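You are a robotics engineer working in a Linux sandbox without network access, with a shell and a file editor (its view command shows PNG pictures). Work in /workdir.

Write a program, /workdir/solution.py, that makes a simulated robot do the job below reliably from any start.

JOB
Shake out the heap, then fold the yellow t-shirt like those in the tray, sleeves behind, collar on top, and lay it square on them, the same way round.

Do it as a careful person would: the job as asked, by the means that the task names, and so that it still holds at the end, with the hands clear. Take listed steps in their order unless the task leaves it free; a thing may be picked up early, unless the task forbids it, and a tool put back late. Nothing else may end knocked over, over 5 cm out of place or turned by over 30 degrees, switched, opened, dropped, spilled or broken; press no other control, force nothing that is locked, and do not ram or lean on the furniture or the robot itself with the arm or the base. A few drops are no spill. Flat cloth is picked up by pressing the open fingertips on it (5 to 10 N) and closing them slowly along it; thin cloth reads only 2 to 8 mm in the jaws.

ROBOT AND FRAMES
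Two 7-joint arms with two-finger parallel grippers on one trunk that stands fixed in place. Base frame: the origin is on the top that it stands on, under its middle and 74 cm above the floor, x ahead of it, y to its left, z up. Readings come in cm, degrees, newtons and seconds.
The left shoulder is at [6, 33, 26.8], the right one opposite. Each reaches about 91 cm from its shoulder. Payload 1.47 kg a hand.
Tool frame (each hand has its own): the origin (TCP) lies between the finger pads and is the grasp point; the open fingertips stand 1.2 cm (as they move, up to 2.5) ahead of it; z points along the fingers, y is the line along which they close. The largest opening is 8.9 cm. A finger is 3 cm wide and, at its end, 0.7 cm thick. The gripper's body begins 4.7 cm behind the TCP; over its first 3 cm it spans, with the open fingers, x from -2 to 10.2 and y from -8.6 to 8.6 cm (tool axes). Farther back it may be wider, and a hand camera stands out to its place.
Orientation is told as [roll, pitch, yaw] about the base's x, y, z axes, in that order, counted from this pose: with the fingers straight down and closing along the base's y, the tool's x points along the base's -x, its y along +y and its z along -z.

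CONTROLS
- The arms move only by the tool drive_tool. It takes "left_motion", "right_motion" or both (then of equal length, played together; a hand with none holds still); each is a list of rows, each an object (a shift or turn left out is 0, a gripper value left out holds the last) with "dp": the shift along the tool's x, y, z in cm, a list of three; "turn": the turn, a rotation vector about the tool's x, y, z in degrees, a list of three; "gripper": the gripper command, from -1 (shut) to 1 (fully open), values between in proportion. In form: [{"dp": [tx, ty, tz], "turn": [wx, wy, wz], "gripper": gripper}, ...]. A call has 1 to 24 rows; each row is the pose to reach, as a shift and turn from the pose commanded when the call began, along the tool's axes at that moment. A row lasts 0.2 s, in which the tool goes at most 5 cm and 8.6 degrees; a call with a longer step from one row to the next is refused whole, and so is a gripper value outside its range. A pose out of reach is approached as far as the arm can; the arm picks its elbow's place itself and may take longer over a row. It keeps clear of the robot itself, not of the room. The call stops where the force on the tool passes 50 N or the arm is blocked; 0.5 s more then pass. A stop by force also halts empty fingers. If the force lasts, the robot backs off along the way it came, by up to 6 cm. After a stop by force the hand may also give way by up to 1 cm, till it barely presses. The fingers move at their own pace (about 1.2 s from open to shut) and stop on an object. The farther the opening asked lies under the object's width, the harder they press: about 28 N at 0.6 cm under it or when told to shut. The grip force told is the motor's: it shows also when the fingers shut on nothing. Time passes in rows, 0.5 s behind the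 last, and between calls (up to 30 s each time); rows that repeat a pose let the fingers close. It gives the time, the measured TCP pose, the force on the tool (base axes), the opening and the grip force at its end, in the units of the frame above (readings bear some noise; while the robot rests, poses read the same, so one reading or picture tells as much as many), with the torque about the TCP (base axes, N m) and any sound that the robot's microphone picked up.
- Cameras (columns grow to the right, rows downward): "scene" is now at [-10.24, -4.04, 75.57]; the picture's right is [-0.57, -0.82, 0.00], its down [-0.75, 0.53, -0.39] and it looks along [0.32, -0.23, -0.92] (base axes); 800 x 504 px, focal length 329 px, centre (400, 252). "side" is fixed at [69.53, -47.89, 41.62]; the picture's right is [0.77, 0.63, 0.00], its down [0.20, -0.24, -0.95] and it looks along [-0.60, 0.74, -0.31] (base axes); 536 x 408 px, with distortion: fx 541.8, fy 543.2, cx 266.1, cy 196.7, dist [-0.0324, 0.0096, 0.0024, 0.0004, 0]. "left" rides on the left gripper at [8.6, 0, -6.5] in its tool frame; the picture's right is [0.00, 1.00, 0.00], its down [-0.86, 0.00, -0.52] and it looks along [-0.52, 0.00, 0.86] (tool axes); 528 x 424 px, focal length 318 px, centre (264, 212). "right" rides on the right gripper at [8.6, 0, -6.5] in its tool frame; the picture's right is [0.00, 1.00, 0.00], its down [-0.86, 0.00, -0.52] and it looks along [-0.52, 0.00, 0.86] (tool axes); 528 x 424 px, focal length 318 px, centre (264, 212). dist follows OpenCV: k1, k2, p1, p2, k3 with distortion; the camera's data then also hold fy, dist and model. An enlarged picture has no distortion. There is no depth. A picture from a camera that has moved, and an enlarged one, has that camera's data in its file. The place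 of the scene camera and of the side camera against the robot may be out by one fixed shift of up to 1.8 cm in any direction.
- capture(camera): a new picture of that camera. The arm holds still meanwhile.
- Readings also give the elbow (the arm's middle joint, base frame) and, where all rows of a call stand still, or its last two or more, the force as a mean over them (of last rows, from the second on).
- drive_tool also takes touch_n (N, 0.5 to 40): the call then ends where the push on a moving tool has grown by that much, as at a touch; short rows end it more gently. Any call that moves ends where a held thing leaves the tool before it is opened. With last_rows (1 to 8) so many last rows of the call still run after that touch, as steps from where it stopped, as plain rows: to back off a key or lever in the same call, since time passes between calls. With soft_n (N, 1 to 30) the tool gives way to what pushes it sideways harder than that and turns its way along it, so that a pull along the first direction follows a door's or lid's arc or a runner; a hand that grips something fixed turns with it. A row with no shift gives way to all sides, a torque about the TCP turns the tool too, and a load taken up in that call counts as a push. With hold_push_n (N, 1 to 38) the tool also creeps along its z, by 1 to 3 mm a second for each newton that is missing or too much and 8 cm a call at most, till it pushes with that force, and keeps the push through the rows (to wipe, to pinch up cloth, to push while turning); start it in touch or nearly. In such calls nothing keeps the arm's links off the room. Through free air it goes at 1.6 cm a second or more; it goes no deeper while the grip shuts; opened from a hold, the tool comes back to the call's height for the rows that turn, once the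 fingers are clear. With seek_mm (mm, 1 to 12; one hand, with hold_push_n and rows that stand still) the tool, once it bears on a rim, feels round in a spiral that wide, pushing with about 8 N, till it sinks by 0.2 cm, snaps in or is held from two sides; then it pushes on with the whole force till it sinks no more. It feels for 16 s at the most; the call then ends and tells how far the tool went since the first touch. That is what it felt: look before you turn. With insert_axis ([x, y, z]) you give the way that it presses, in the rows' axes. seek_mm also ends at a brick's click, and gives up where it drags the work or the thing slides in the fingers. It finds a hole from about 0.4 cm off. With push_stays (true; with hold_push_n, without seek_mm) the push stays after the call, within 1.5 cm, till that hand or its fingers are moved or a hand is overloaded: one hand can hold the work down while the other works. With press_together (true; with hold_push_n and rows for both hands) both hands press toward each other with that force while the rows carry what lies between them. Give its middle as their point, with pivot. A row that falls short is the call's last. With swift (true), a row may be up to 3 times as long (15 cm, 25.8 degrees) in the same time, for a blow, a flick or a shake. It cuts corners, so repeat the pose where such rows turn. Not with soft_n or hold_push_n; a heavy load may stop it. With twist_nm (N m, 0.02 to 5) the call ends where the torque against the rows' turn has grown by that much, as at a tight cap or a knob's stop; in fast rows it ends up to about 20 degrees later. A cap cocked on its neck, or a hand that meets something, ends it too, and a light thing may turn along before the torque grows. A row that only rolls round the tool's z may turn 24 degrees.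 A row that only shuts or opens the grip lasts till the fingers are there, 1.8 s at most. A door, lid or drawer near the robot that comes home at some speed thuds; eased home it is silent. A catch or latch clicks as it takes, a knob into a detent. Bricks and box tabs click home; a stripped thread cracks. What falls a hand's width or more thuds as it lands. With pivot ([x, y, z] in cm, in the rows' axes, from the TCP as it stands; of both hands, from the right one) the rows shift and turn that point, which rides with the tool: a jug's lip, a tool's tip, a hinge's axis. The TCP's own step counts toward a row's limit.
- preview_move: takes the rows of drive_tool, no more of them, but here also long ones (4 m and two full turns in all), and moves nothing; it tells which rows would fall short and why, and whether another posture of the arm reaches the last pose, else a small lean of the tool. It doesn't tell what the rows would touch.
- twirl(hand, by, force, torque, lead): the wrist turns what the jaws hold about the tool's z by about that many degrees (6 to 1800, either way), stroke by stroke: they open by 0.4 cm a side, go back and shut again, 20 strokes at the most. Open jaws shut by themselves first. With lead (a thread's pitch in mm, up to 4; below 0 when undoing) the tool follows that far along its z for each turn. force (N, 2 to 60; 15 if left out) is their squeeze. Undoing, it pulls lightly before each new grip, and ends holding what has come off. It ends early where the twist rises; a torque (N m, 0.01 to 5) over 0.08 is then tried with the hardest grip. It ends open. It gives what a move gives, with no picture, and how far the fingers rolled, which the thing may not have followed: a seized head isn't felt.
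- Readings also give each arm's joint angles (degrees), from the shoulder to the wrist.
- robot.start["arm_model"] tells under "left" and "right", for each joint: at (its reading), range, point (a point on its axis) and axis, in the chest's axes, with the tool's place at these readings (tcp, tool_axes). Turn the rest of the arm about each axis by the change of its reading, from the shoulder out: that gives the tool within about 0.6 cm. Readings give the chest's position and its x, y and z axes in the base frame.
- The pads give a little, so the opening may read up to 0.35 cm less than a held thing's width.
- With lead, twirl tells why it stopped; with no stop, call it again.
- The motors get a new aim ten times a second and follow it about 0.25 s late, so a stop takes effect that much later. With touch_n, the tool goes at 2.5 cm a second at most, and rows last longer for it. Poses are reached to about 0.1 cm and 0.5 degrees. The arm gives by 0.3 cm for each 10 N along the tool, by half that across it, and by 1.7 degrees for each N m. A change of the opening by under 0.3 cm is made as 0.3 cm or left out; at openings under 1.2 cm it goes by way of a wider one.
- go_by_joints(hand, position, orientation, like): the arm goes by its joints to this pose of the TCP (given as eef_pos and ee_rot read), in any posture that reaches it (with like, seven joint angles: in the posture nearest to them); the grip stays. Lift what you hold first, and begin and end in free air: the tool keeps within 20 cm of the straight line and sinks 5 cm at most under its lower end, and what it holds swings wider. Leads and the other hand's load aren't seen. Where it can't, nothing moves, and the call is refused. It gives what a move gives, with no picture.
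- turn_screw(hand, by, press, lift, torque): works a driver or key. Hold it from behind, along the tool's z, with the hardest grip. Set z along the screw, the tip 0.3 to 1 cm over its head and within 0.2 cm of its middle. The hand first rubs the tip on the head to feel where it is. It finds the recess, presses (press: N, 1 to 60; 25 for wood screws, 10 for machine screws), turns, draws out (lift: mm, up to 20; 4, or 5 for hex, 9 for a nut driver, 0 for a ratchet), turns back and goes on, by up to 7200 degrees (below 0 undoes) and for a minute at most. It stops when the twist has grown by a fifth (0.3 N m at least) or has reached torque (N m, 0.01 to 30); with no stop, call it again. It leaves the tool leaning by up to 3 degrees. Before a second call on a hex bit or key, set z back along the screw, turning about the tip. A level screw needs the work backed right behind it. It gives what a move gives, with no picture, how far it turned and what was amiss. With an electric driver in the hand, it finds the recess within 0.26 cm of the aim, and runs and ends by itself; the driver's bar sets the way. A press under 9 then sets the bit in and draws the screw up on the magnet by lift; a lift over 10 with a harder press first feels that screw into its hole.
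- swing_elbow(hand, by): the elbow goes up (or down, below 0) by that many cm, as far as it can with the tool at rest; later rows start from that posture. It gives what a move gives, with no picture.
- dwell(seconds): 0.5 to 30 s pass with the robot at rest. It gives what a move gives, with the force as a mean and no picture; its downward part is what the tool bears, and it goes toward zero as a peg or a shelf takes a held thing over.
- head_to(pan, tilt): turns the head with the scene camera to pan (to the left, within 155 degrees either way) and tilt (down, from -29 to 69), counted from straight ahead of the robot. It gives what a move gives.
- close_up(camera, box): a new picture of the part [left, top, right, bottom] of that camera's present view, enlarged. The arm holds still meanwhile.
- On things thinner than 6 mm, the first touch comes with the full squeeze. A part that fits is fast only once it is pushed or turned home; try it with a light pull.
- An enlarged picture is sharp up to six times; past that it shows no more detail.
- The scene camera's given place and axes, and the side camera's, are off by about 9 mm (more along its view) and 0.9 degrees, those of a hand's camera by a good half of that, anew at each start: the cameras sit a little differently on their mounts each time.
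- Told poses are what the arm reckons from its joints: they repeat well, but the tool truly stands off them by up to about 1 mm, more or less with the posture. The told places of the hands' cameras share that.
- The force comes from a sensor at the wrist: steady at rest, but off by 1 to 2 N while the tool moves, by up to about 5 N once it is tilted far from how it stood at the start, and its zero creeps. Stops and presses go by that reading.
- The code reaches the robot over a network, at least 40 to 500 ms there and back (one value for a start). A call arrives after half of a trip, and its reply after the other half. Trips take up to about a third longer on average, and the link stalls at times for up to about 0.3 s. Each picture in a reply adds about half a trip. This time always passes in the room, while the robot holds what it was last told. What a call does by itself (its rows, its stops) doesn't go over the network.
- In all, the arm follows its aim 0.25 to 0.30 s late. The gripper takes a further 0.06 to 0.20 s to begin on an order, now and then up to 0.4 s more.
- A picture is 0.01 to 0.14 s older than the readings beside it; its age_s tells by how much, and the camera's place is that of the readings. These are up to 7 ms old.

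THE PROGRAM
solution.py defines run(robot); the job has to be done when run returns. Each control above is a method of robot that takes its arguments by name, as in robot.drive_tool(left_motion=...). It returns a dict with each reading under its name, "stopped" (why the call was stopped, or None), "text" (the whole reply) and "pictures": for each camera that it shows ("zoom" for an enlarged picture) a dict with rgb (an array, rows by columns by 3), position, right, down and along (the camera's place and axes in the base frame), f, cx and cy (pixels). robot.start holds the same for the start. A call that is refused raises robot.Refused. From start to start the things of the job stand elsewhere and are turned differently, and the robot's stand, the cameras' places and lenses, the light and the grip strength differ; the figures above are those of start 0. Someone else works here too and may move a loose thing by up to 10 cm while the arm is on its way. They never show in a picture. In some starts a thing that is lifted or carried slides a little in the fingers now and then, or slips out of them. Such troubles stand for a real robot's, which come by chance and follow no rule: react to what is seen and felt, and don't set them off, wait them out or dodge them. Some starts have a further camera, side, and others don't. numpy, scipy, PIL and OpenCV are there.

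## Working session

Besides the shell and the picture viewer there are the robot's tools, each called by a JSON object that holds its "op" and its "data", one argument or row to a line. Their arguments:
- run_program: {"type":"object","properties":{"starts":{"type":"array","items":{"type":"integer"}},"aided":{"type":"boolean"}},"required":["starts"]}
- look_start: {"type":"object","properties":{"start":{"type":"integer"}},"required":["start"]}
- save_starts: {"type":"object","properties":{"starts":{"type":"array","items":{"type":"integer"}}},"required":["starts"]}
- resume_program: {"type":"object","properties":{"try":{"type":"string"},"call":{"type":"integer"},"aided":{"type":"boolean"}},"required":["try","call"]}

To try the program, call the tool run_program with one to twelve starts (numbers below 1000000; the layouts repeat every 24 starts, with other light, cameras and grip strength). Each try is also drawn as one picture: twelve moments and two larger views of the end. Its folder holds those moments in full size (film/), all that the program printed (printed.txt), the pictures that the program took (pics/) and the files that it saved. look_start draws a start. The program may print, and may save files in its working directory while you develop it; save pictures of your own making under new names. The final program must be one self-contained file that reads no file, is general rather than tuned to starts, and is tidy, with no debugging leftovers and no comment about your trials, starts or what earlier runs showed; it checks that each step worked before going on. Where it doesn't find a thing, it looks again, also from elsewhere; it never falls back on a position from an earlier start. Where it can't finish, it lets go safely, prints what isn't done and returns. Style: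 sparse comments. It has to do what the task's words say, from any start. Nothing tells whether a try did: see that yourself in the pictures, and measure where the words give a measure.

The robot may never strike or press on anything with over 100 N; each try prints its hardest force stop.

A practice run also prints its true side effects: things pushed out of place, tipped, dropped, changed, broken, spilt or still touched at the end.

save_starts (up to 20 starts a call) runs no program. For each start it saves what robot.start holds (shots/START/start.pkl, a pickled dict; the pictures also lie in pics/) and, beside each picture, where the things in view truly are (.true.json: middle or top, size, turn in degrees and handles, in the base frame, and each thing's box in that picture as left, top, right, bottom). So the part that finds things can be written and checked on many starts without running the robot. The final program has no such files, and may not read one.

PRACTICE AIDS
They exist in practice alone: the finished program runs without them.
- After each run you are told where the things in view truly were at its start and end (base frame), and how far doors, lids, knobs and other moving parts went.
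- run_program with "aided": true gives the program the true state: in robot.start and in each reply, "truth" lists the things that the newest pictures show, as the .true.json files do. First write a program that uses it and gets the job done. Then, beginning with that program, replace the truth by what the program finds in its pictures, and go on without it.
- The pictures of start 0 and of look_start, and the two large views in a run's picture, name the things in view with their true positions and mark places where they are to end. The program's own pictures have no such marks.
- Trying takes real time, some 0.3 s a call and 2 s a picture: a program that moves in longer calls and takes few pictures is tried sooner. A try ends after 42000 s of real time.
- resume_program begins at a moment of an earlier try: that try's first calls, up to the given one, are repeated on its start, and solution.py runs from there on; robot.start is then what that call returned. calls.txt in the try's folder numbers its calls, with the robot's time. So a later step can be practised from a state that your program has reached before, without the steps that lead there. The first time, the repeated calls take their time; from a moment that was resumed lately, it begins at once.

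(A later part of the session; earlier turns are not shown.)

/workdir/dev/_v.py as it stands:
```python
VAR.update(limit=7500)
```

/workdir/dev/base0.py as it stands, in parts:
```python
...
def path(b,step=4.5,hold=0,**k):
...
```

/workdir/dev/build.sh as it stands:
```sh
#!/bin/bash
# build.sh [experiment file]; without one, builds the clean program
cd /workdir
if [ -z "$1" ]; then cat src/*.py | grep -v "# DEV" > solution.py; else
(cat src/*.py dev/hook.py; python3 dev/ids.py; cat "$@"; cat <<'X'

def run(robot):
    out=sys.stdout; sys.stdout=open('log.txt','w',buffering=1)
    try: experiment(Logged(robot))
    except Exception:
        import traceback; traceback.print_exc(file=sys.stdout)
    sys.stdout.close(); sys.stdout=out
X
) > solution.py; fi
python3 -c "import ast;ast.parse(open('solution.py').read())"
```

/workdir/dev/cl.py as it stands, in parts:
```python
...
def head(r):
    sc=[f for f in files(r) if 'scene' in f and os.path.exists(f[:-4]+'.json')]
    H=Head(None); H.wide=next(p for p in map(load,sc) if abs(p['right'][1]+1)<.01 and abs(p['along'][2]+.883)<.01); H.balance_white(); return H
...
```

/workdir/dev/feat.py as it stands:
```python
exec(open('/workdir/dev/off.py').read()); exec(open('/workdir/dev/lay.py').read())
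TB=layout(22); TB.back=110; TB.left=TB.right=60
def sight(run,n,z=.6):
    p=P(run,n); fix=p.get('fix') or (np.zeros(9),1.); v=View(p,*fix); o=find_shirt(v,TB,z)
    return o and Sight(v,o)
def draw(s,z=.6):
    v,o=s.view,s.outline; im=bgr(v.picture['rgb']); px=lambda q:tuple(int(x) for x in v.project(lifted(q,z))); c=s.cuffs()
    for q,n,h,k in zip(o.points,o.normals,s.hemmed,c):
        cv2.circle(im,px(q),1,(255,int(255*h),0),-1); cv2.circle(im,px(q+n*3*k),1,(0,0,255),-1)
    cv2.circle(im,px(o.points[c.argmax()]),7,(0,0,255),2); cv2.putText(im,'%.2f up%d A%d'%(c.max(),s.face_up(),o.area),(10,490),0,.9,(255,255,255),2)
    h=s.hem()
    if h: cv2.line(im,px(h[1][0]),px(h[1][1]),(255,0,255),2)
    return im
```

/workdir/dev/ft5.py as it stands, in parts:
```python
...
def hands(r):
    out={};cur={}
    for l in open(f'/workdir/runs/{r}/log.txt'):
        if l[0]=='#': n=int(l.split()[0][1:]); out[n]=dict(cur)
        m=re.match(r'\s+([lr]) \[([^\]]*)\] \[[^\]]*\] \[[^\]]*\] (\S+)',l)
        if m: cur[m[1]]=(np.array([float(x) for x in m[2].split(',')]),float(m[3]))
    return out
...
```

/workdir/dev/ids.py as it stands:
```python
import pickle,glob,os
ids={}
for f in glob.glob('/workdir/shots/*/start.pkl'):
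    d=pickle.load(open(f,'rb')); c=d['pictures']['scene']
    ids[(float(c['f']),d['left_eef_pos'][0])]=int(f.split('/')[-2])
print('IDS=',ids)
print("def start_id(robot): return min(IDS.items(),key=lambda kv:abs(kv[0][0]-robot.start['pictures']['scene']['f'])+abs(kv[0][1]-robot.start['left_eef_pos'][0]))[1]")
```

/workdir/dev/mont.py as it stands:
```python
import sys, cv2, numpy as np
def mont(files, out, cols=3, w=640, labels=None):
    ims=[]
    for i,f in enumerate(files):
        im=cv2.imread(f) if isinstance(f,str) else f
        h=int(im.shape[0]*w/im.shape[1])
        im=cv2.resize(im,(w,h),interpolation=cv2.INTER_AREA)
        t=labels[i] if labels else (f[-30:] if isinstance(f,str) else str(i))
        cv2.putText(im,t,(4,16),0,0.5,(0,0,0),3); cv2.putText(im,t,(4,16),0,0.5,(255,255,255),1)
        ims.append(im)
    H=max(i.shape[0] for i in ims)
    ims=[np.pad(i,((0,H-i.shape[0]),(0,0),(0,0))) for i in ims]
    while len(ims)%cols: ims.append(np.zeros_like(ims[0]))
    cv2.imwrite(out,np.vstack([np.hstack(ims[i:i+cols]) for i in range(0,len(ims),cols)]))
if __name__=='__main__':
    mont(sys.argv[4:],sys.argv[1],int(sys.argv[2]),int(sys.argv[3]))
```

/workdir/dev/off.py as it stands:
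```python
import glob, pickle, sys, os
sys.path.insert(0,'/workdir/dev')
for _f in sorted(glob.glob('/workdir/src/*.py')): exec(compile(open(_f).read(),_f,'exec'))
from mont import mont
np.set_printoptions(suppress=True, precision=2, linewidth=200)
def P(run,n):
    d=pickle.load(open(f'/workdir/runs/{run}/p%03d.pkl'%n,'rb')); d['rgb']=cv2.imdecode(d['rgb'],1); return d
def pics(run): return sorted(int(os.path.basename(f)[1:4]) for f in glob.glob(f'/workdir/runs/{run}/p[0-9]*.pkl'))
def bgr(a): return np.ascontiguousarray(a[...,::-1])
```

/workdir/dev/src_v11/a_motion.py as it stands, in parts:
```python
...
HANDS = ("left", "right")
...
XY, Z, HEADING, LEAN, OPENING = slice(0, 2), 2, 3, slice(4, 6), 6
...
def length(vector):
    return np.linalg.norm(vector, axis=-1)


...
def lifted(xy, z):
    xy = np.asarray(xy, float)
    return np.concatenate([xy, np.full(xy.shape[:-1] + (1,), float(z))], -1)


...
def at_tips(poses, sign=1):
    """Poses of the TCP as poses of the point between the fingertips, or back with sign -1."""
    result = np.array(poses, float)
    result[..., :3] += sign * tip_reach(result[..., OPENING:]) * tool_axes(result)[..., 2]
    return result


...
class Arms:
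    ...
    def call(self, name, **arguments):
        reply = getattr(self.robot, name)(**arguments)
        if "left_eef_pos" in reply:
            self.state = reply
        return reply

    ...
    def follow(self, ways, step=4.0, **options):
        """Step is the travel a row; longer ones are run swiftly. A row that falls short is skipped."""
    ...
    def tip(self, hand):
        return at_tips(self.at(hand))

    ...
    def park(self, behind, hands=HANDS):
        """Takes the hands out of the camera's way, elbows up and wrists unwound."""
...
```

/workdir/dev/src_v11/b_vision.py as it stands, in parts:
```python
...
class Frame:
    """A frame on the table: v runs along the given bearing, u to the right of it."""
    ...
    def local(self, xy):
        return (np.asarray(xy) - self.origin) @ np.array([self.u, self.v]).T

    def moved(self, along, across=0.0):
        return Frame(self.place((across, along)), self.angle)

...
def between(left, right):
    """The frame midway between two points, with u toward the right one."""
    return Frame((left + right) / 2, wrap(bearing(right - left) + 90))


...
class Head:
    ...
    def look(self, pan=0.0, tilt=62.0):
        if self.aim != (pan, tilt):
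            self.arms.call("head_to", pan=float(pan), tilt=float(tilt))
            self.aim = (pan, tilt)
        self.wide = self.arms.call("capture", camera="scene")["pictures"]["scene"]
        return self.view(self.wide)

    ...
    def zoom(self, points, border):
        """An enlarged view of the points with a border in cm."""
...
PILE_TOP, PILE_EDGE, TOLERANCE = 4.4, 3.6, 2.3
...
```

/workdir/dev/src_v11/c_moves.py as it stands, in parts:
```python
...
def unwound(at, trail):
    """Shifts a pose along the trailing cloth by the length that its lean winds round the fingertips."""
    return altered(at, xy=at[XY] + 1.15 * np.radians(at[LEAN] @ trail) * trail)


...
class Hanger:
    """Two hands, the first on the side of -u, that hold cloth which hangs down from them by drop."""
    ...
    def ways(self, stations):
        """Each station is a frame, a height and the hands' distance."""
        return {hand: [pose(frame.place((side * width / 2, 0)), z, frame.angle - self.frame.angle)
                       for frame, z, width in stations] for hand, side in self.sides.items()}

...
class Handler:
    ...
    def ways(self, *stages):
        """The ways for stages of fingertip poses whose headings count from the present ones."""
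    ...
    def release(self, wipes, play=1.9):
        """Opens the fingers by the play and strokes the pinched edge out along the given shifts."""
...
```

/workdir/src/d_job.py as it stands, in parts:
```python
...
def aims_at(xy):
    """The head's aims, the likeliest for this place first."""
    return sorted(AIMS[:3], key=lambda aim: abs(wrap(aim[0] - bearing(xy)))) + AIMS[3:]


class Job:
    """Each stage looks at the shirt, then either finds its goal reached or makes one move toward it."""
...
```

```bash
cd /workdir && cat > dev/x9.py <<'E'
exec(open('/workdir/dev/cl.py').read())
def nums(l): return [float(x) for x in re.findall(r'-?\d+\.?\d*(?:e-?\d+)?',l)]
pleat={'482','508','580','485','532','598','622','646','502','574'}
for pre in sys.argv[1:]:
  for d in sorted(glob.glob('/workdir/runs/'+pre+'*')):
    r=os.path.basename(d)
    if not os.path.exists(d+'/log.txt'): continue
    st=''
    for l in open(d+'/log.txt'):
        if l[0]=='#': n=int(l.split()[0][1:])
        if l.startswith('STAGE'): st=l.split()[1]
        if l.startswith('pile '): x=nums(l); PF=Frame(x[:2],x[2])
        if l.startswith('packet '): last=nums(l)
        if l.startswith('take') and st=='stack': tk=np.array(nums(l)[1:]).reshape(2,7)
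        if l.startswith('stack end'): se=np.array(nums(l)).reshape(2,7); pk=last
        if l.startswith('edges'):
            y=[t for t in P(r,n)['truth'] or [] if 'yellow' in t['name']]; e=nums(l); K=Frame(pk[:2],pk[2])
            a=np.array([[-(t[4:6]@K.u),-(t[4:6]@K.v)] for t in tk]); b=np.array([[t[4:6]@PF.u,t[4:6]@PF.v] for t in se]); u=PF.local(at_tips(se)[:,:2])[:,0]
            print('%2d'%(int(r[9:])%24),r[9:],'P' if r[9:] in pleat else ' ','top',y[0].get('top_z'),'skew %4.1f col %4.1f'%(e[4],e[3]),'u',u,'dlean u',(b-a)[:,0].round(),'v',(b-a)[:,1].round())
E
python3 dev/x9.py 050 051 052 053 | sort -n | head -70
```

```text
 0 480   top 8.0 skew  0.7 col  1.1 u [ 6.6 -6.8] dlean u [-6. -6.] v [-17.   9.]
 0 504   top 8.3 skew  0.8 col  0.1 u [ 6.9 -6.9] dlean u [-6. -5.] v [-17.   9.]
 0 528   top 7.8 skew  3.7 col -0.6 u [ 6.5 -6.6] dlean u [-5. -5.] v [-17.   9.]
 0 528   top 8.5 skew  3.9 col -1.1 u [ 7. -7.] dlean u [ 3. -5.] v [-17.   9.]
 0 576   top 7.8 skew -1.8 col  0.6 u [ 7.  -7.1] dlean u [ 3. -5.] v [-17.   9.]
 1 481   top 8.3 skew  0.7 col -1.2 u [ 6.4 -6.5] dlean u [-16. -12.] v [ 1. 48.]
 1 505   top 7.9 skew  1.1 col -0.8 u [ 6.9 -6.8] dlean u [-25. -12.] v [-13.  48.]
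 1 505   top 8.4 skew -1.2 col -2.2 u [ 7. -7.] dlean u [-23. -12.] v [-1. 48.]
 1 529   top 8.1 skew  3.1 col -1.1 u [ 6.8 -6.8] dlean u [-25. -12.] v [-13.  48.]
 1 577   top 8.0 skew -3.6 col  0.2 u [ 7.4 -7.4] dlean u [-22. -12.] v [-1. 48.]
 2 482 P top 8.4 skew  7.8 col  0.5 u [ 6.6 -6.5] dlean u [-9.  4.] v [-5. 52.]
 2 506   top 8.1 skew  3.4 col -0.1 u [ 7.2 -7.2] dlean u [-17.   4.] v [-8. 52.]
 2 578   top 8.0 skew  1.9 col  0.5 u [ 7.2 -7.2] dlean u [-9.  4.] v [-8. 52.]
 3 507   top 7.7 skew -0.7 col  0.5 u [ 7.4 -7.3] dlean u [11.  0.] v [ 8. -8.]
 3 507   top 8.2 skew  0.4 col  0.4 u [ 7.1 -6.9] dlean u [11. -0.] v [ 6. -8.]
 3 531   top 7.9 skew -0.6 col  1.0 u [ 7.1 -7. ] dlean u [11.  0.] v [ 6. -8.]
 3 579   top 7.8 skew  2.5 col  0.4 u [ 7.2 -7.2] dlean u [12. -0.] v [ 6. -8.]
 3 579   top 7.9 skew  0.2 col  0.3 u [ 7. -7.] dlean u [12.  0.] v [ 6. -8.]
 4 484   top 8.5 skew -1.8 col  0.0 u [ 6.3 -6.4] dlean u [ -9. -16.] v [-5. 26.]
 4 508 P top 8.5 skew  5.9 col  0.5 u [ 7.3 -7.2] dlean u [-17. -15.] v [-8. 26.]
 4 532 P top 7.9 skew -1.2 col  0.4 u [ 6.5 -6.5] dlean u [ -9. -16.] v [-5. 26.]
 4 532 P top 8.8 skew  5.5 col -0.9 u [ 6.5 -6.5] dlean u [ -9. -16.] v [-5. 26.]
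 4 580 P top 8.5 skew  6.3 col -1.9 u [ 6.7 -6.7] dlean u [-9. -7.] v [-5. 26.]
 5 485 P top 8.7 skew  2.4 col -2.0 u [ 6.7 -6.8] dlean u [-11.  -8.] v [-2. 30.]
 5 509   top 8.1 skew  0.8 col -1.1 u [ 7.1 -7.1] dlean u [-11.  -8.] v [-2. 30.]
 5 509   top 8.2 skew -2.2 col -1.0 u [ 6.9 -6.8] dlean u [-11.  -8.] v [-2. 30.]
 5 533   top 8.3 skew  0.8 col  0.8 u [ 6.7 -6.6] dlean u [-12.  -8.] v [-15.  30.]
 5 533   top 8.6 skew  2.9 col -0.6 u [ 6.9 -6.9] dlean u [-11.  -8.] v [-2. 30.]
 5 581   top 8.0 skew  2.1 col -0.8 u [ 7.1 -7. ] dlean u [-11.  -8.] v [-2. 30.]
 7 487   top 8.2 skew  0.4 col -0.7 u [ 6.6 -6.7] dlean u [ -7. -16.] v [-26.  15.]
 7 511   top 8.2 skew -0.0 col -1.8 u [ 7.1 -7.2] dlean u [-19. -16.] v [-7. 15.]
 7 511   top 8.2 skew -0.8 col -0.8 u [ 6.4 -6.6] dlean u [ -7. -16.] v [-26.  15.]
 8 488   top 8.6 skew -3.6 col -0.1 u [ 6.3 -6.4] dlean u [-25. -17.] v [-14.  46.]
 8 512   top 8.0 skew -1.9 col -1.9 u [ 7.4 -7.2] dlean u [-34. -26.] v [-1. 46.]
 9 537   top 7.7 skew -0.9 col  1.7 u [ 6.9 -7. ] dlean u [17.  0.] v [14. -8.]
 9 537   top 7.9 skew  3.0 col  1.0 u [ 6.9 -6.9] dlean u [17.  9.] v [14. -8.]
 9 585   top 8.3 skew  2.6 col  0.2 u [ 6.9 -6.9] dlean u [17. -0.] v [14. -8.]
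13 493   top 8.0 skew  3.3 col -1.4 u [ 6.7 -6.6] dlean u [-9. -1.] v [-4. 51.]
13 517   top 7.8 skew -1.3 col -0.9 u [ 7.1 -7.1] dlean u [-17.  -1.] v [-8. 51.]
13 517   top 8.2 skew  2.9 col -1.9 u [ 6.6 -6.8] dlean u [-9. -1.] v [-4. 51.]
13 541   top 7.8 skew  4.4 col -1.0 u [ 7.1 -7.1] dlean u [-17.  -1.] v [-8. 51.]
13 541   top 8.1 skew  1.6 col  1.5 u [ 6.6 -6.5] dlean u [-9. -1.] v [-4. 51.]
17 497   top 8.9 skew  4.7 col  1.1 u [ 6.4 -6.4] dlean u [-9.  6.] v [-5. 52.]
17 521   top 7.7 skew -1.8 col -0.0 u [ 7.5 -7.5] dlean u [-9.  6.] v [-8. 52.]
17 545   top 8.3 skew  4.3 col  0.2 u [ 7.4 -7.5] dlean u [-17.   6.] v [-8. 52.]
18 594   top 7.8 skew  0.8 col  1.4 u [ 7.3 -7.4] dlean u [14. -0.] v [ 3. -8.]
18 594   top 7.9 skew  2.6 col  0.9 u [ 6.9 -7. ] dlean u [14.  0.] v [ 3. -8.]
19 499   top 8.3 skew  1.8 col -0.6 u [ 7. -7.] dlean u [-17. -19.] v [-8. 24.]
19 523   top 7.9 skew  4.5 col  0.5 u [ 7.  -6.9] dlean u [-17. -19.] v [-8. 24.]
19 547   top 8.0 skew  1.2 col -0.1 u [ 7.4 -7.5] dlean u [-9. -9.] v [-4. 13.]
20 596   top 8.0 skew  2.0 col  1.0 u [ 7.5 -7.5] dlean u [11. -0.] v [-22.  -8.]
22 502 P top 8.4 skew -0.6 col -0.0 u [ 7.2 -7.2] dlean u [ 9. 11.] v [-1.  1.]
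22 526   top 8.0 skew -2.0 col -0.8 u [ 7.4 -7.5] dlean u [-1. 15.] v [-3. -3.]
22 550   top 8.7 skew -0.5 col -0.7 u [ 7.4 -7.4] dlean u [-0. 15.] v [-3. -3.]
22 574 P top 9.0 skew  1.5 col  0.9 u [ 7.3 -7.2] dlean u [ 2. 10.] v [12.  1.]
22 598 P top 8.2 skew  0.9 col  0.6 u [ 7.1 -7.1] dlean u [ 9. 10.] v [-1.  1.]
22 598 P top 8.5 skew  1.7 col -0.3 u [ 7.  -7.1] dlean u [ 9. 11.] v [-1.  1.]
22 622 P top 8.5 skew -1.0 col  0.3 u [ 6.9 -6.9] dlean u [9. 8.] v [-0. -8.]
22 646 P top 8.2 skew  0.7 col  0.4 u [ 7.1 -7.1] dlean u [ 9. 11.] v [-1.  1.]
23 503   top 7.9 skew  1.2 col -0.5 u [ 7.3 -7.3] dlean u [1. 6.] v [-7. 34.]
```

```bash
cd /workdir && grep -h "hanger.lay(-1\|^LAYING\|Hanger(points, length(np.subtract(\*points.values())), " dev/src_v[0-9]*/*.py | sort | uniq -c | cut -c1-200; for s in 580 622; do grep -A12 "^stack end" runs/053_start$s/log.txt | grep "^#" | head -4; done; grep -n "drive_tool" runs/055_start619/calls.txt | sed -n '/:18[0-9] /p'
```

```text
     10         hanger = Hanger(points, length(np.subtract(*points.values())), 20.5, goal)
      1         peel, lay = self.take(Move(grips, hanger.peel(-hanger.drop), hanger.lay(-1, PILE_TOP + 2.1)), sight)
     10         peel, lay = self.take(sight, Move(grips, hanger.peel(-hanger.drop), hanger.lay(-1, PILE_TOP + 2.1)))
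     12 LAYING = np.array([(1, 1.02), (0.78, 0.82), (0.52, 0.55), (0.28, 0.28), (0.1, 0.09), (0, 0)])
#180 drive_tool [15] {} T1750 t 312.7  
#181 drive_tool [14] {} T1819 t 316.6  
#182 drive_tool [16] {} T1911 t 321.0  
#170 drive_tool [24] {} T1871 t 234.1  
#171 drive_tool [16] {} T1943 t 237.9  
#172 preview_move [5] {} T1946 t None  every row is in reach
#173 drive_tool [9] {} T1981 t 240.5  
180:180 259.4 s drive_tool
181:181 262.3 s drive_tool
182:182 265.8 s drive_tool
183:183 269.2 s drive_tool
184:184 273.4 s drive_tool
186:186 276.6 s drive_tool
187:187 279.4 s drive_tool
189:189 281.6 s drive_tool
```

```bash
cd /workdir && cat > dev/e13.py <<'E'
VAR={}
def skip(stage): return False
def checkpoint(J,stage): pass
def restart(J): pass
def experiment(robot):
    robot.start=robot.dwell(seconds=.5); J=Job(robot); A=J.arms; A.opening={h:0.0 for h in HANDS}
    J.behind=A.tip('left')[0]<5; order=HANDS[::-1] if J.behind else HANDS
    pts={h:A.tip(h)[XY] for h in order}; fr=between(*pts.values()); goal=fr.moved(20.5); w=length(np.subtract(*pts.values()))
    H=Hanger(pts,w,20.5,goal); H.frame=Frame(fr.origin,goal.angle); pv=-goal.v
    print('goal',goal.origin,goal.angle,w,[A.tip(h) for h in order])
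    aim=aims_at(goal.origin)[0]; J.head.look(*aim); mid=goal.moved(-9).origin
    shot=lambda z=12,b=20:J.head.zoom(lifted(mid,z),b)
    way=VAR['way']; sh=VAR.get('shift',0)
    lay,=J.hands.ways(H.ways([(goal.moved(-far+sh),PILE_TOP+2.1+up,w) for far,up in way]))
    lay={h:[unwound(at,pv) for at in q] for h,q in lay.items()}
    if VAR.get('film'):
        for i in range(len(way)):
            A.follow({h:q[i:i+1] for h,q in lay.items()},2.5); shot(); 
            if VAR['film']>1: A.call('capture',camera='left')
    else: A.follow(lay,2.5)
    J.hands.release({h:3*goal.v for h in HANDS}); A.park(J.behind); shot(6,15)
    print('END',[(t['name'],t['centre'],t.get('neck'),t.get('corners'),t.get('top_z')) for t in robot.dwell(seconds=.5).get('truth',[]) if 'yellow' in t['name'] or 'green' in t['name']])
E
echo "VAR.update(way=LAYING*20.5,film=2)" > dev/_v.py; dev/build.sh dev/e13.py dev/_v.py
```

```text
(no output)
```

{"op": "resume_program", "data": {
  "try": "053_start580",
  "call": 181,
  "aided": true
}}

```text
start 580: the program ran to its end; ended at 350 s after 27 calls; force stops 0; side effects: none; picture: runs/056_start580/film.png
truly, at the start (base frame, cm): yellow t-shirt middle [14.1, -15.7, 3.2], its own corners (two of the hem, then the upper outer ends) [[14.5, -23.6, 0.1], [13.6, -16.4, 0.1], [23.9, -10.8, 0.1], [6.4, -21.2, 0.1]], the middle of its top edge [16.3, -7.3, 0.5], 20% lying open
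truly, at the end (base frame, cm): yellow t-shirt middle [-22.9, -19.3, 6.4], its own corners (two of the hem, then the upper outer ends) [[-30.2, -13.8, 5.2], [-24.1, -10.5, 5.8], [-23.6, -14.0, 5.6], [-23.6, -19.4, 5.3]], the middle of its top edge [-27.7, -9.6, 4.8], 25% lying open; folded green t-shirt middle [-23.9, -16.9, 3.6], turned 24.0 degrees; folded blue t-shirt middle [-24.1, -17.2, 1.5], turned 22.0 degrees; clothes tray middle [-24.1, -17.2, 1.3], turned -67.0 degrees
```

```bash
cd /workdir; grep "^goal\|^END\|Error\|Traceback" runs/056_start580/log.txt | cut -c1-400; cat > dev/x10.py <<'E'
exec(open('/workdir/dev/off.py').read())
ims=[];lab=[]
for r in sys.argv[3:]:
    for n in pics(r):
        p=P(r,n)
        if abs(p['f']-329)<40 and p['rgb'].shape[1]==800: continue
        ims.append(cv2.resize(bgr(p['rgb']),(800,504))); lab.append(f'{r[:3]} {r[9:]} {n}')
mont(ims,'/workdir/view/a.jpg',int(sys.argv[1]),int(sys.argv[2]),lab)
E
python3 dev/x10.py 4 470 056_start580
```

```text
goal [-20.8 -23.5] -65.12215781322706 13.324774722554814 [array([-23.4,  -2.1,  29.3, 204.8,  36.6, -20.9,   0. ]), array([ -35.5,   -7.7,   29.5, -155.1,    0.1,    0. ,    0. ])]
END [('yellow t-shirt', [-22.9, -19.3, 6.4], [-27.7, -9.6, 4.8], [[-20.1, -5.7, 5.7], [-35.6, -15.4, 5.8], [-26.6, -30.0, 7.4], [-11.9, -23.3, 7.8]], 9.4), ('folded green t-shirt', [-23.9, -16.9, 3.6], None, None, None)]
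```

View /workdir/view/a.jpg

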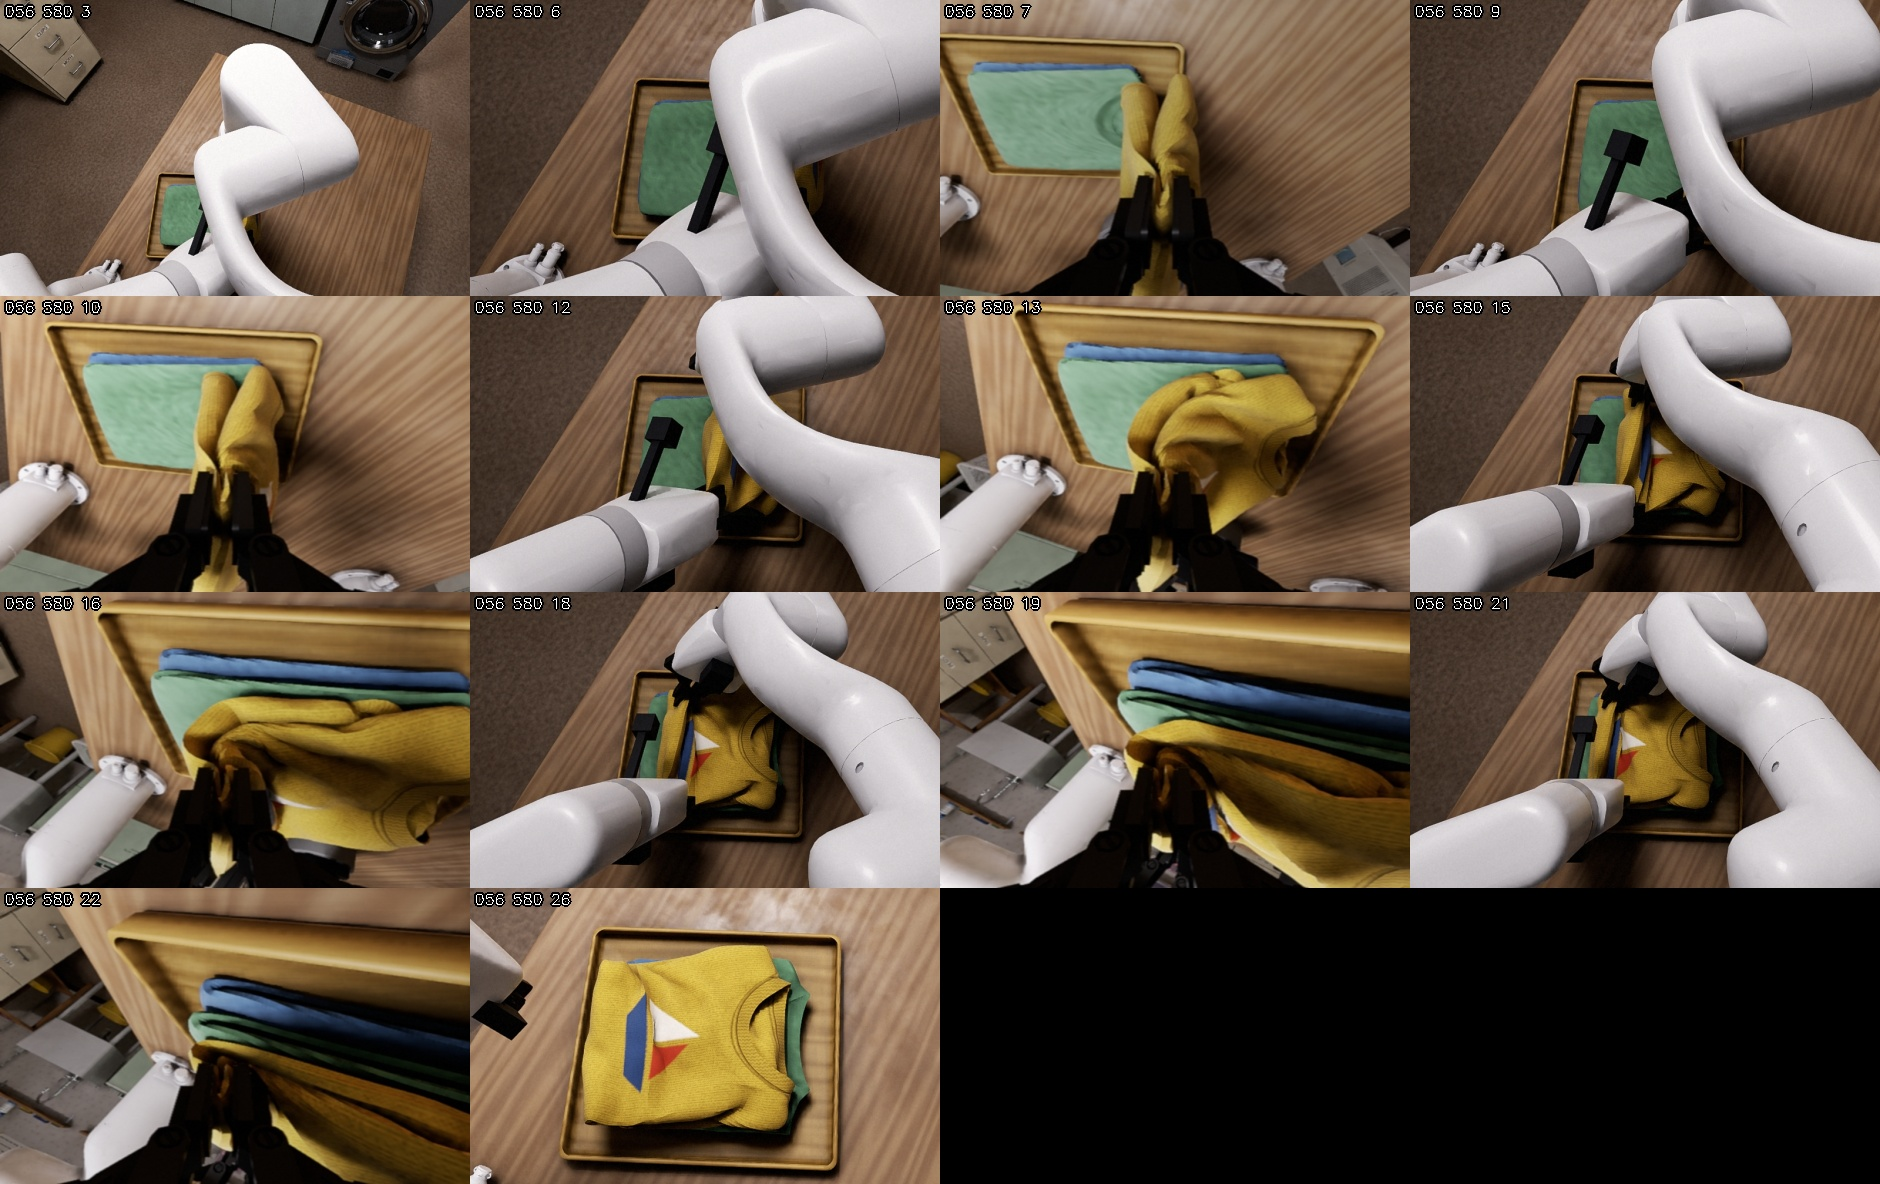

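```bash
cd /workdir && echo "VAR.update(way=[(24,21),(21,16.5),(16,13.5),(10.7,10.5),(5.7,5.7),(2,1.8),(0,0)])" > dev/_v.py; dev/build.sh dev/e13.py dev/_v.py
```

```text
(no output)
```

{"op": "resume_program", "data": {
  "try": "053_start580",
  "call": 181,
  "aided": true
}}

```text
start 580: the program ran to its end; ended at 339 s after 10 calls; force stops 0; side effects: none; picture: runs/057_start580/film.png
truly, at the start (base frame, cm): yellow t-shirt middle [14.1, -15.7, 3.2], its own corners (two of the hem, then the upper outer ends) [[14.5, -23.6, 0.1], [13.6, -16.4, 0.1], [23.9, -10.8, 0.1], [6.4, -21.2, 0.1]], the middle of its top edge [16.3, -7.3, 0.5], 20% lying open
truly, at the end (base frame, cm): yellow t-shirt middle [-23.2, -18.5, 6.1], its own corners (two of the hem, then the upper outer ends) [[-31.4, -12.2, 5.2], [-25.6, -8.6, 5.6], [-23.9, -13.9, 5.9], [-24.3, -18.5, 5.2]], the middle of its top edge [-28.3, -8.7, 4.8], 25% lying open; folded green t-shirt middle [-23.9, -16.9, 3.6], turned 24.0 degrees; folded blue t-shirt middle [-24.1, -17.1, 1.5], turned 22.0 degrees; clothes tray middle [-24.1, -17.2, 1.3], turned -67.0 degrees
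```

```bash
cd /workdir && echo "VAR.update(way=[(24,21),(19.5,16.8),(14.2,11.3),(8.7,5.7),(4,1.8),(0,0)])" > dev/_v.py; dev/build.sh dev/e13.py dev/_v.py
```

```text
(no output)
```

{"op": "resume_program", "data": {
  "try": "053_start580",
  "call": 181,
  "aided": true
}}

```text
start 580: the program ran to its end; ended at 338 s after 10 calls; force stops 0; side effects: none; picture: runs/058_start580/film.png
truly, at the start (base frame, cm): yellow t-shirt middle [14.1, -15.7, 3.2], its own corners (two of the hem, then the upper outer ends) [[14.5, -23.6, 0.1], [13.6, -16.4, 0.1], [23.9, -10.8, 0.1], [6.4, -21.2, 0.1]], the middle of its top edge [16.3, -7.3, 0.5], 20% lying open
truly, at the end (base frame, cm): yellow t-shirt middle [-23.3, -18.6, 6.3], its own corners (two of the hem, then the upper outer ends) [[-31.4, -12.4, 5.1], [-24.9, -11.2, 7.9], [-23.7, -14.3, 6.3], [-24.9, -17.8, 5.1]], the middle of its top edge [-28.3, -9.1, 4.9], 24% lying open; folded green t-shirt middle [-23.9, -16.9, 3.6], turned 24.0 degrees; folded blue t-shirt middle [-24.1, -17.1, 1.5], turned 22.0 degrees; clothes tray middle [-24.1, -17.2, 1.3], turned -67.0 degrees
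```

```bash
cd /workdir; dev/build.sh; grep -h "^END\|Error" runs/05[678]_start580/log.txt | cut -c1-260; python3 dev/x10.py 2 700 057_start580 058_start580
```

```text
END [('yellow t-shirt', [-22.9, -19.3, 6.4], [-27.7, -9.6, 4.8], [[-20.1, -5.7, 5.7], [-35.6, -15.4, 5.8], [-26.6, -30.0, 7.4], [-11.9, -23.3, 7.8]], 9.4), ('folded green t-shirt', [-23.9, -16.9, 3.6], None, None, None)]
END [('yellow t-shirt', [-23.2, -18.5, 6.1], [-28.3, -8.7, 4.8], [[-20.3, -5.0, 5.1], [-35.8, -15.1, 7.0], [-26.5, -29.8, 7.8], [-11.8, -22.4, 5.7]], 8.8), ('folded green t-shirt', [-23.9, -16.9, 3.6], None, None, None)]
END [('yellow t-shirt', [-23.3, -18.6, 6.3], [-28.3, -9.1, 4.9], [[-21.7, -5.6, 5.3], [-36.2, -15.2, 6.5], [-27.1, -29.4, 6.3], [-11.8, -22.4, 5.8]], 9.0), ('folded green t-shirt', [-23.9, -16.9, 3.6], None, None, None)]
```

View /workdir/view/a.jpg

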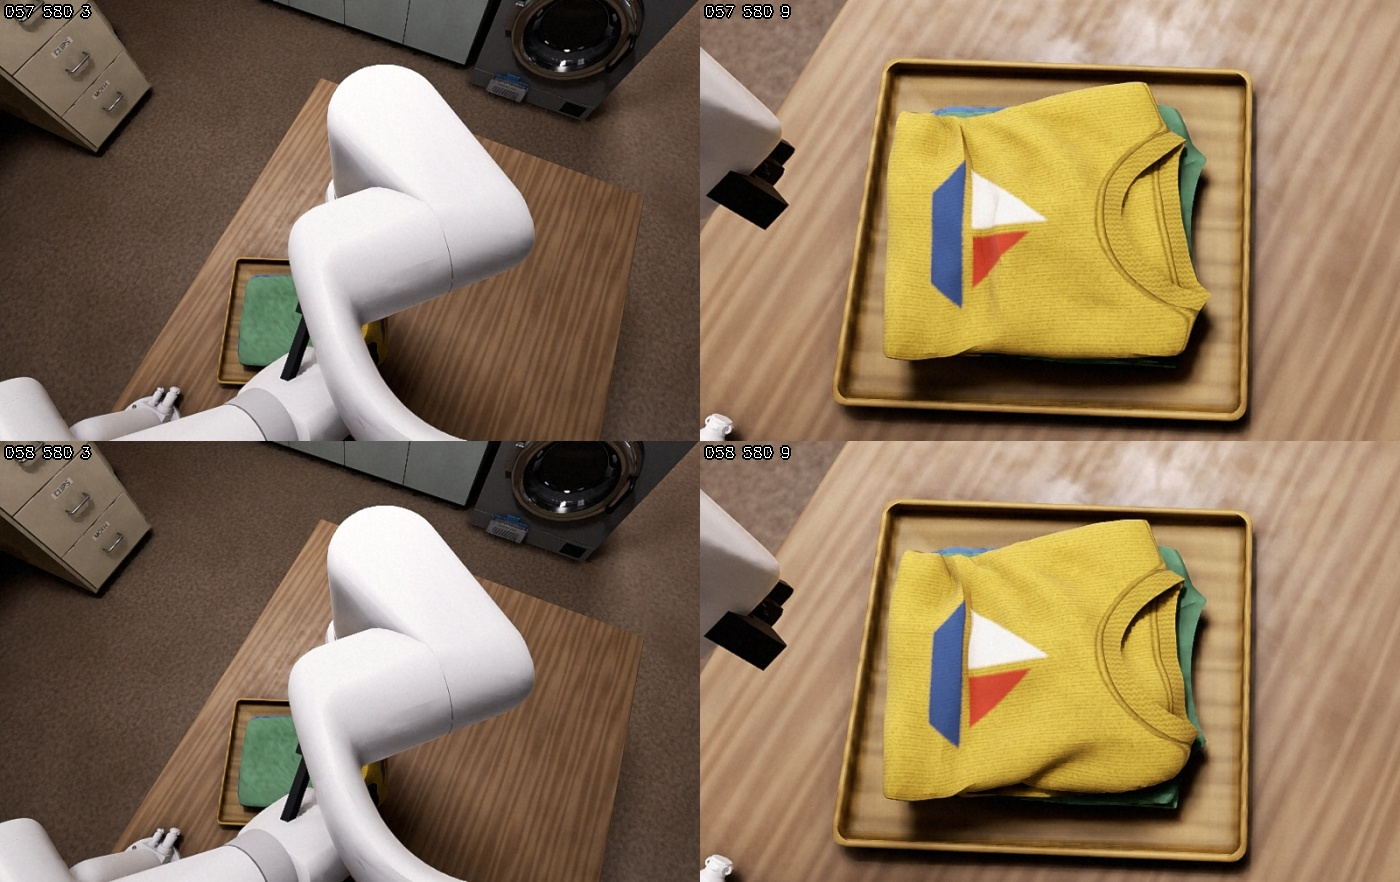

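```bash
cd /workdir; cmp <(cat dev/src_v11/*.py | grep -v "# DEV") solution.py && echo same; for f in src/*.py; do cmp $f dev/src_v11/$(basename $f); done; wc -l solution.py; cat dev/e13.py; cat dev/_v.py; cat dev/build.sh; cat dev/x10.py
```

```text
same
1614 solution.py
VAR={}
def skip(stage): return False
def checkpoint(J,stage): pass
def restart(J): pass
def experiment(robot):
    robot.start=robot.dwell(seconds=.5); J=Job(robot); A=J.arms; A.opening={h:0.0 for h in HANDS}
    J.behind=A.tip('left')[0]<5; order=HANDS[::-1] if J.behind else HANDS
    pts={h:A.tip(h)[XY] for h in order}; fr=between(*pts.values()); goal=fr.moved(20.5); w=length(np.subtract(*pts.values()))
    H=Hanger(pts,w,20.5,goal); H.frame=Frame(fr.origin,goal.angle); pv=-goal.v
    print('goal',goal.origin,goal.angle,w,[A.tip(h) for h in order])
    aim=aims_at(goal.origin)[0]; J.head.look(*aim); mid=goal.moved(-9).origin
    shot=lambda z=12,b=20:J.head.zoom(lifted(mid,z),b)
    way=VAR['way']; sh=VAR.get('shift',0)
    lay,=J.hands.ways(H.ways([(goal.moved(-far+sh),PILE_TOP+2.1+up,w) for far,up in way]))
    lay={h:[unwound(at,pv) for at in q] for h,q in lay.items()}
    if VAR.get('film'):
        for i in range(len(way)):
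            A.follow({h:q[i:i+1] for h,q in lay.items()},2.5); shot(); 
            if VAR['film']>1: A.call('capture',camera='left')
    else: A.follow(lay,2.5)
    J.hands.release({h:3*goal.v for h in HANDS}); A.park(J.behind); shot(6,15)
    print('END',[(t['name'],t['centre'],t.get('neck'),t.get('corners'),t.get('top_z')) for t in robot.dwell(seconds=.5).get('truth',[]) if 'yellow' in t['name'] or 'green' in t['name']])
VAR.update(way=[(24,21),(19.5,16.8),(14.2,11.3),(8.7,5.7),(4,1.8),(0,0)])
#!/bin/bash
# build.sh [experiment file]; without one, builds the clean program
cd /workdir
if [ -z "$1" ]; then cat src/*.py | grep -v "# DEV" > solution.py; else
(cat src/*.py dev/hook.py; python3 dev/ids.py; cat "$@"; cat <<'X'

def run(robot):
    out=sys.stdout; sys.stdout=open('log.txt','w',buffering=1)
    try: experiment(Logged(robot))
    except Exception:
        import traceback; traceback.print_exc(file=sys.stdout)
    sys.stdout.close(); sys.stdout=out
X
) > solution.py; fi
python3 -c "import ast;ast.parse(open('solution.py').read())"
exec(open('/workdir/dev/off.py').read())
ims=[];lab=[]
for r in sys.argv[3:]:
    for n in pics(r):
        p=P(r,n)
        if abs(p['f']-329)<40 and p['rgb'].shape[1]==800: continue
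        ims.append(cv2.resize(bgr(p['rgb']),(800,504))); lab.append(f'{r[:3]} {r[9:]} {n}')
mont(ims,'/workdir/view/a.jpg',int(sys.argv[1]),int(sys.argv[2]),lab)
```

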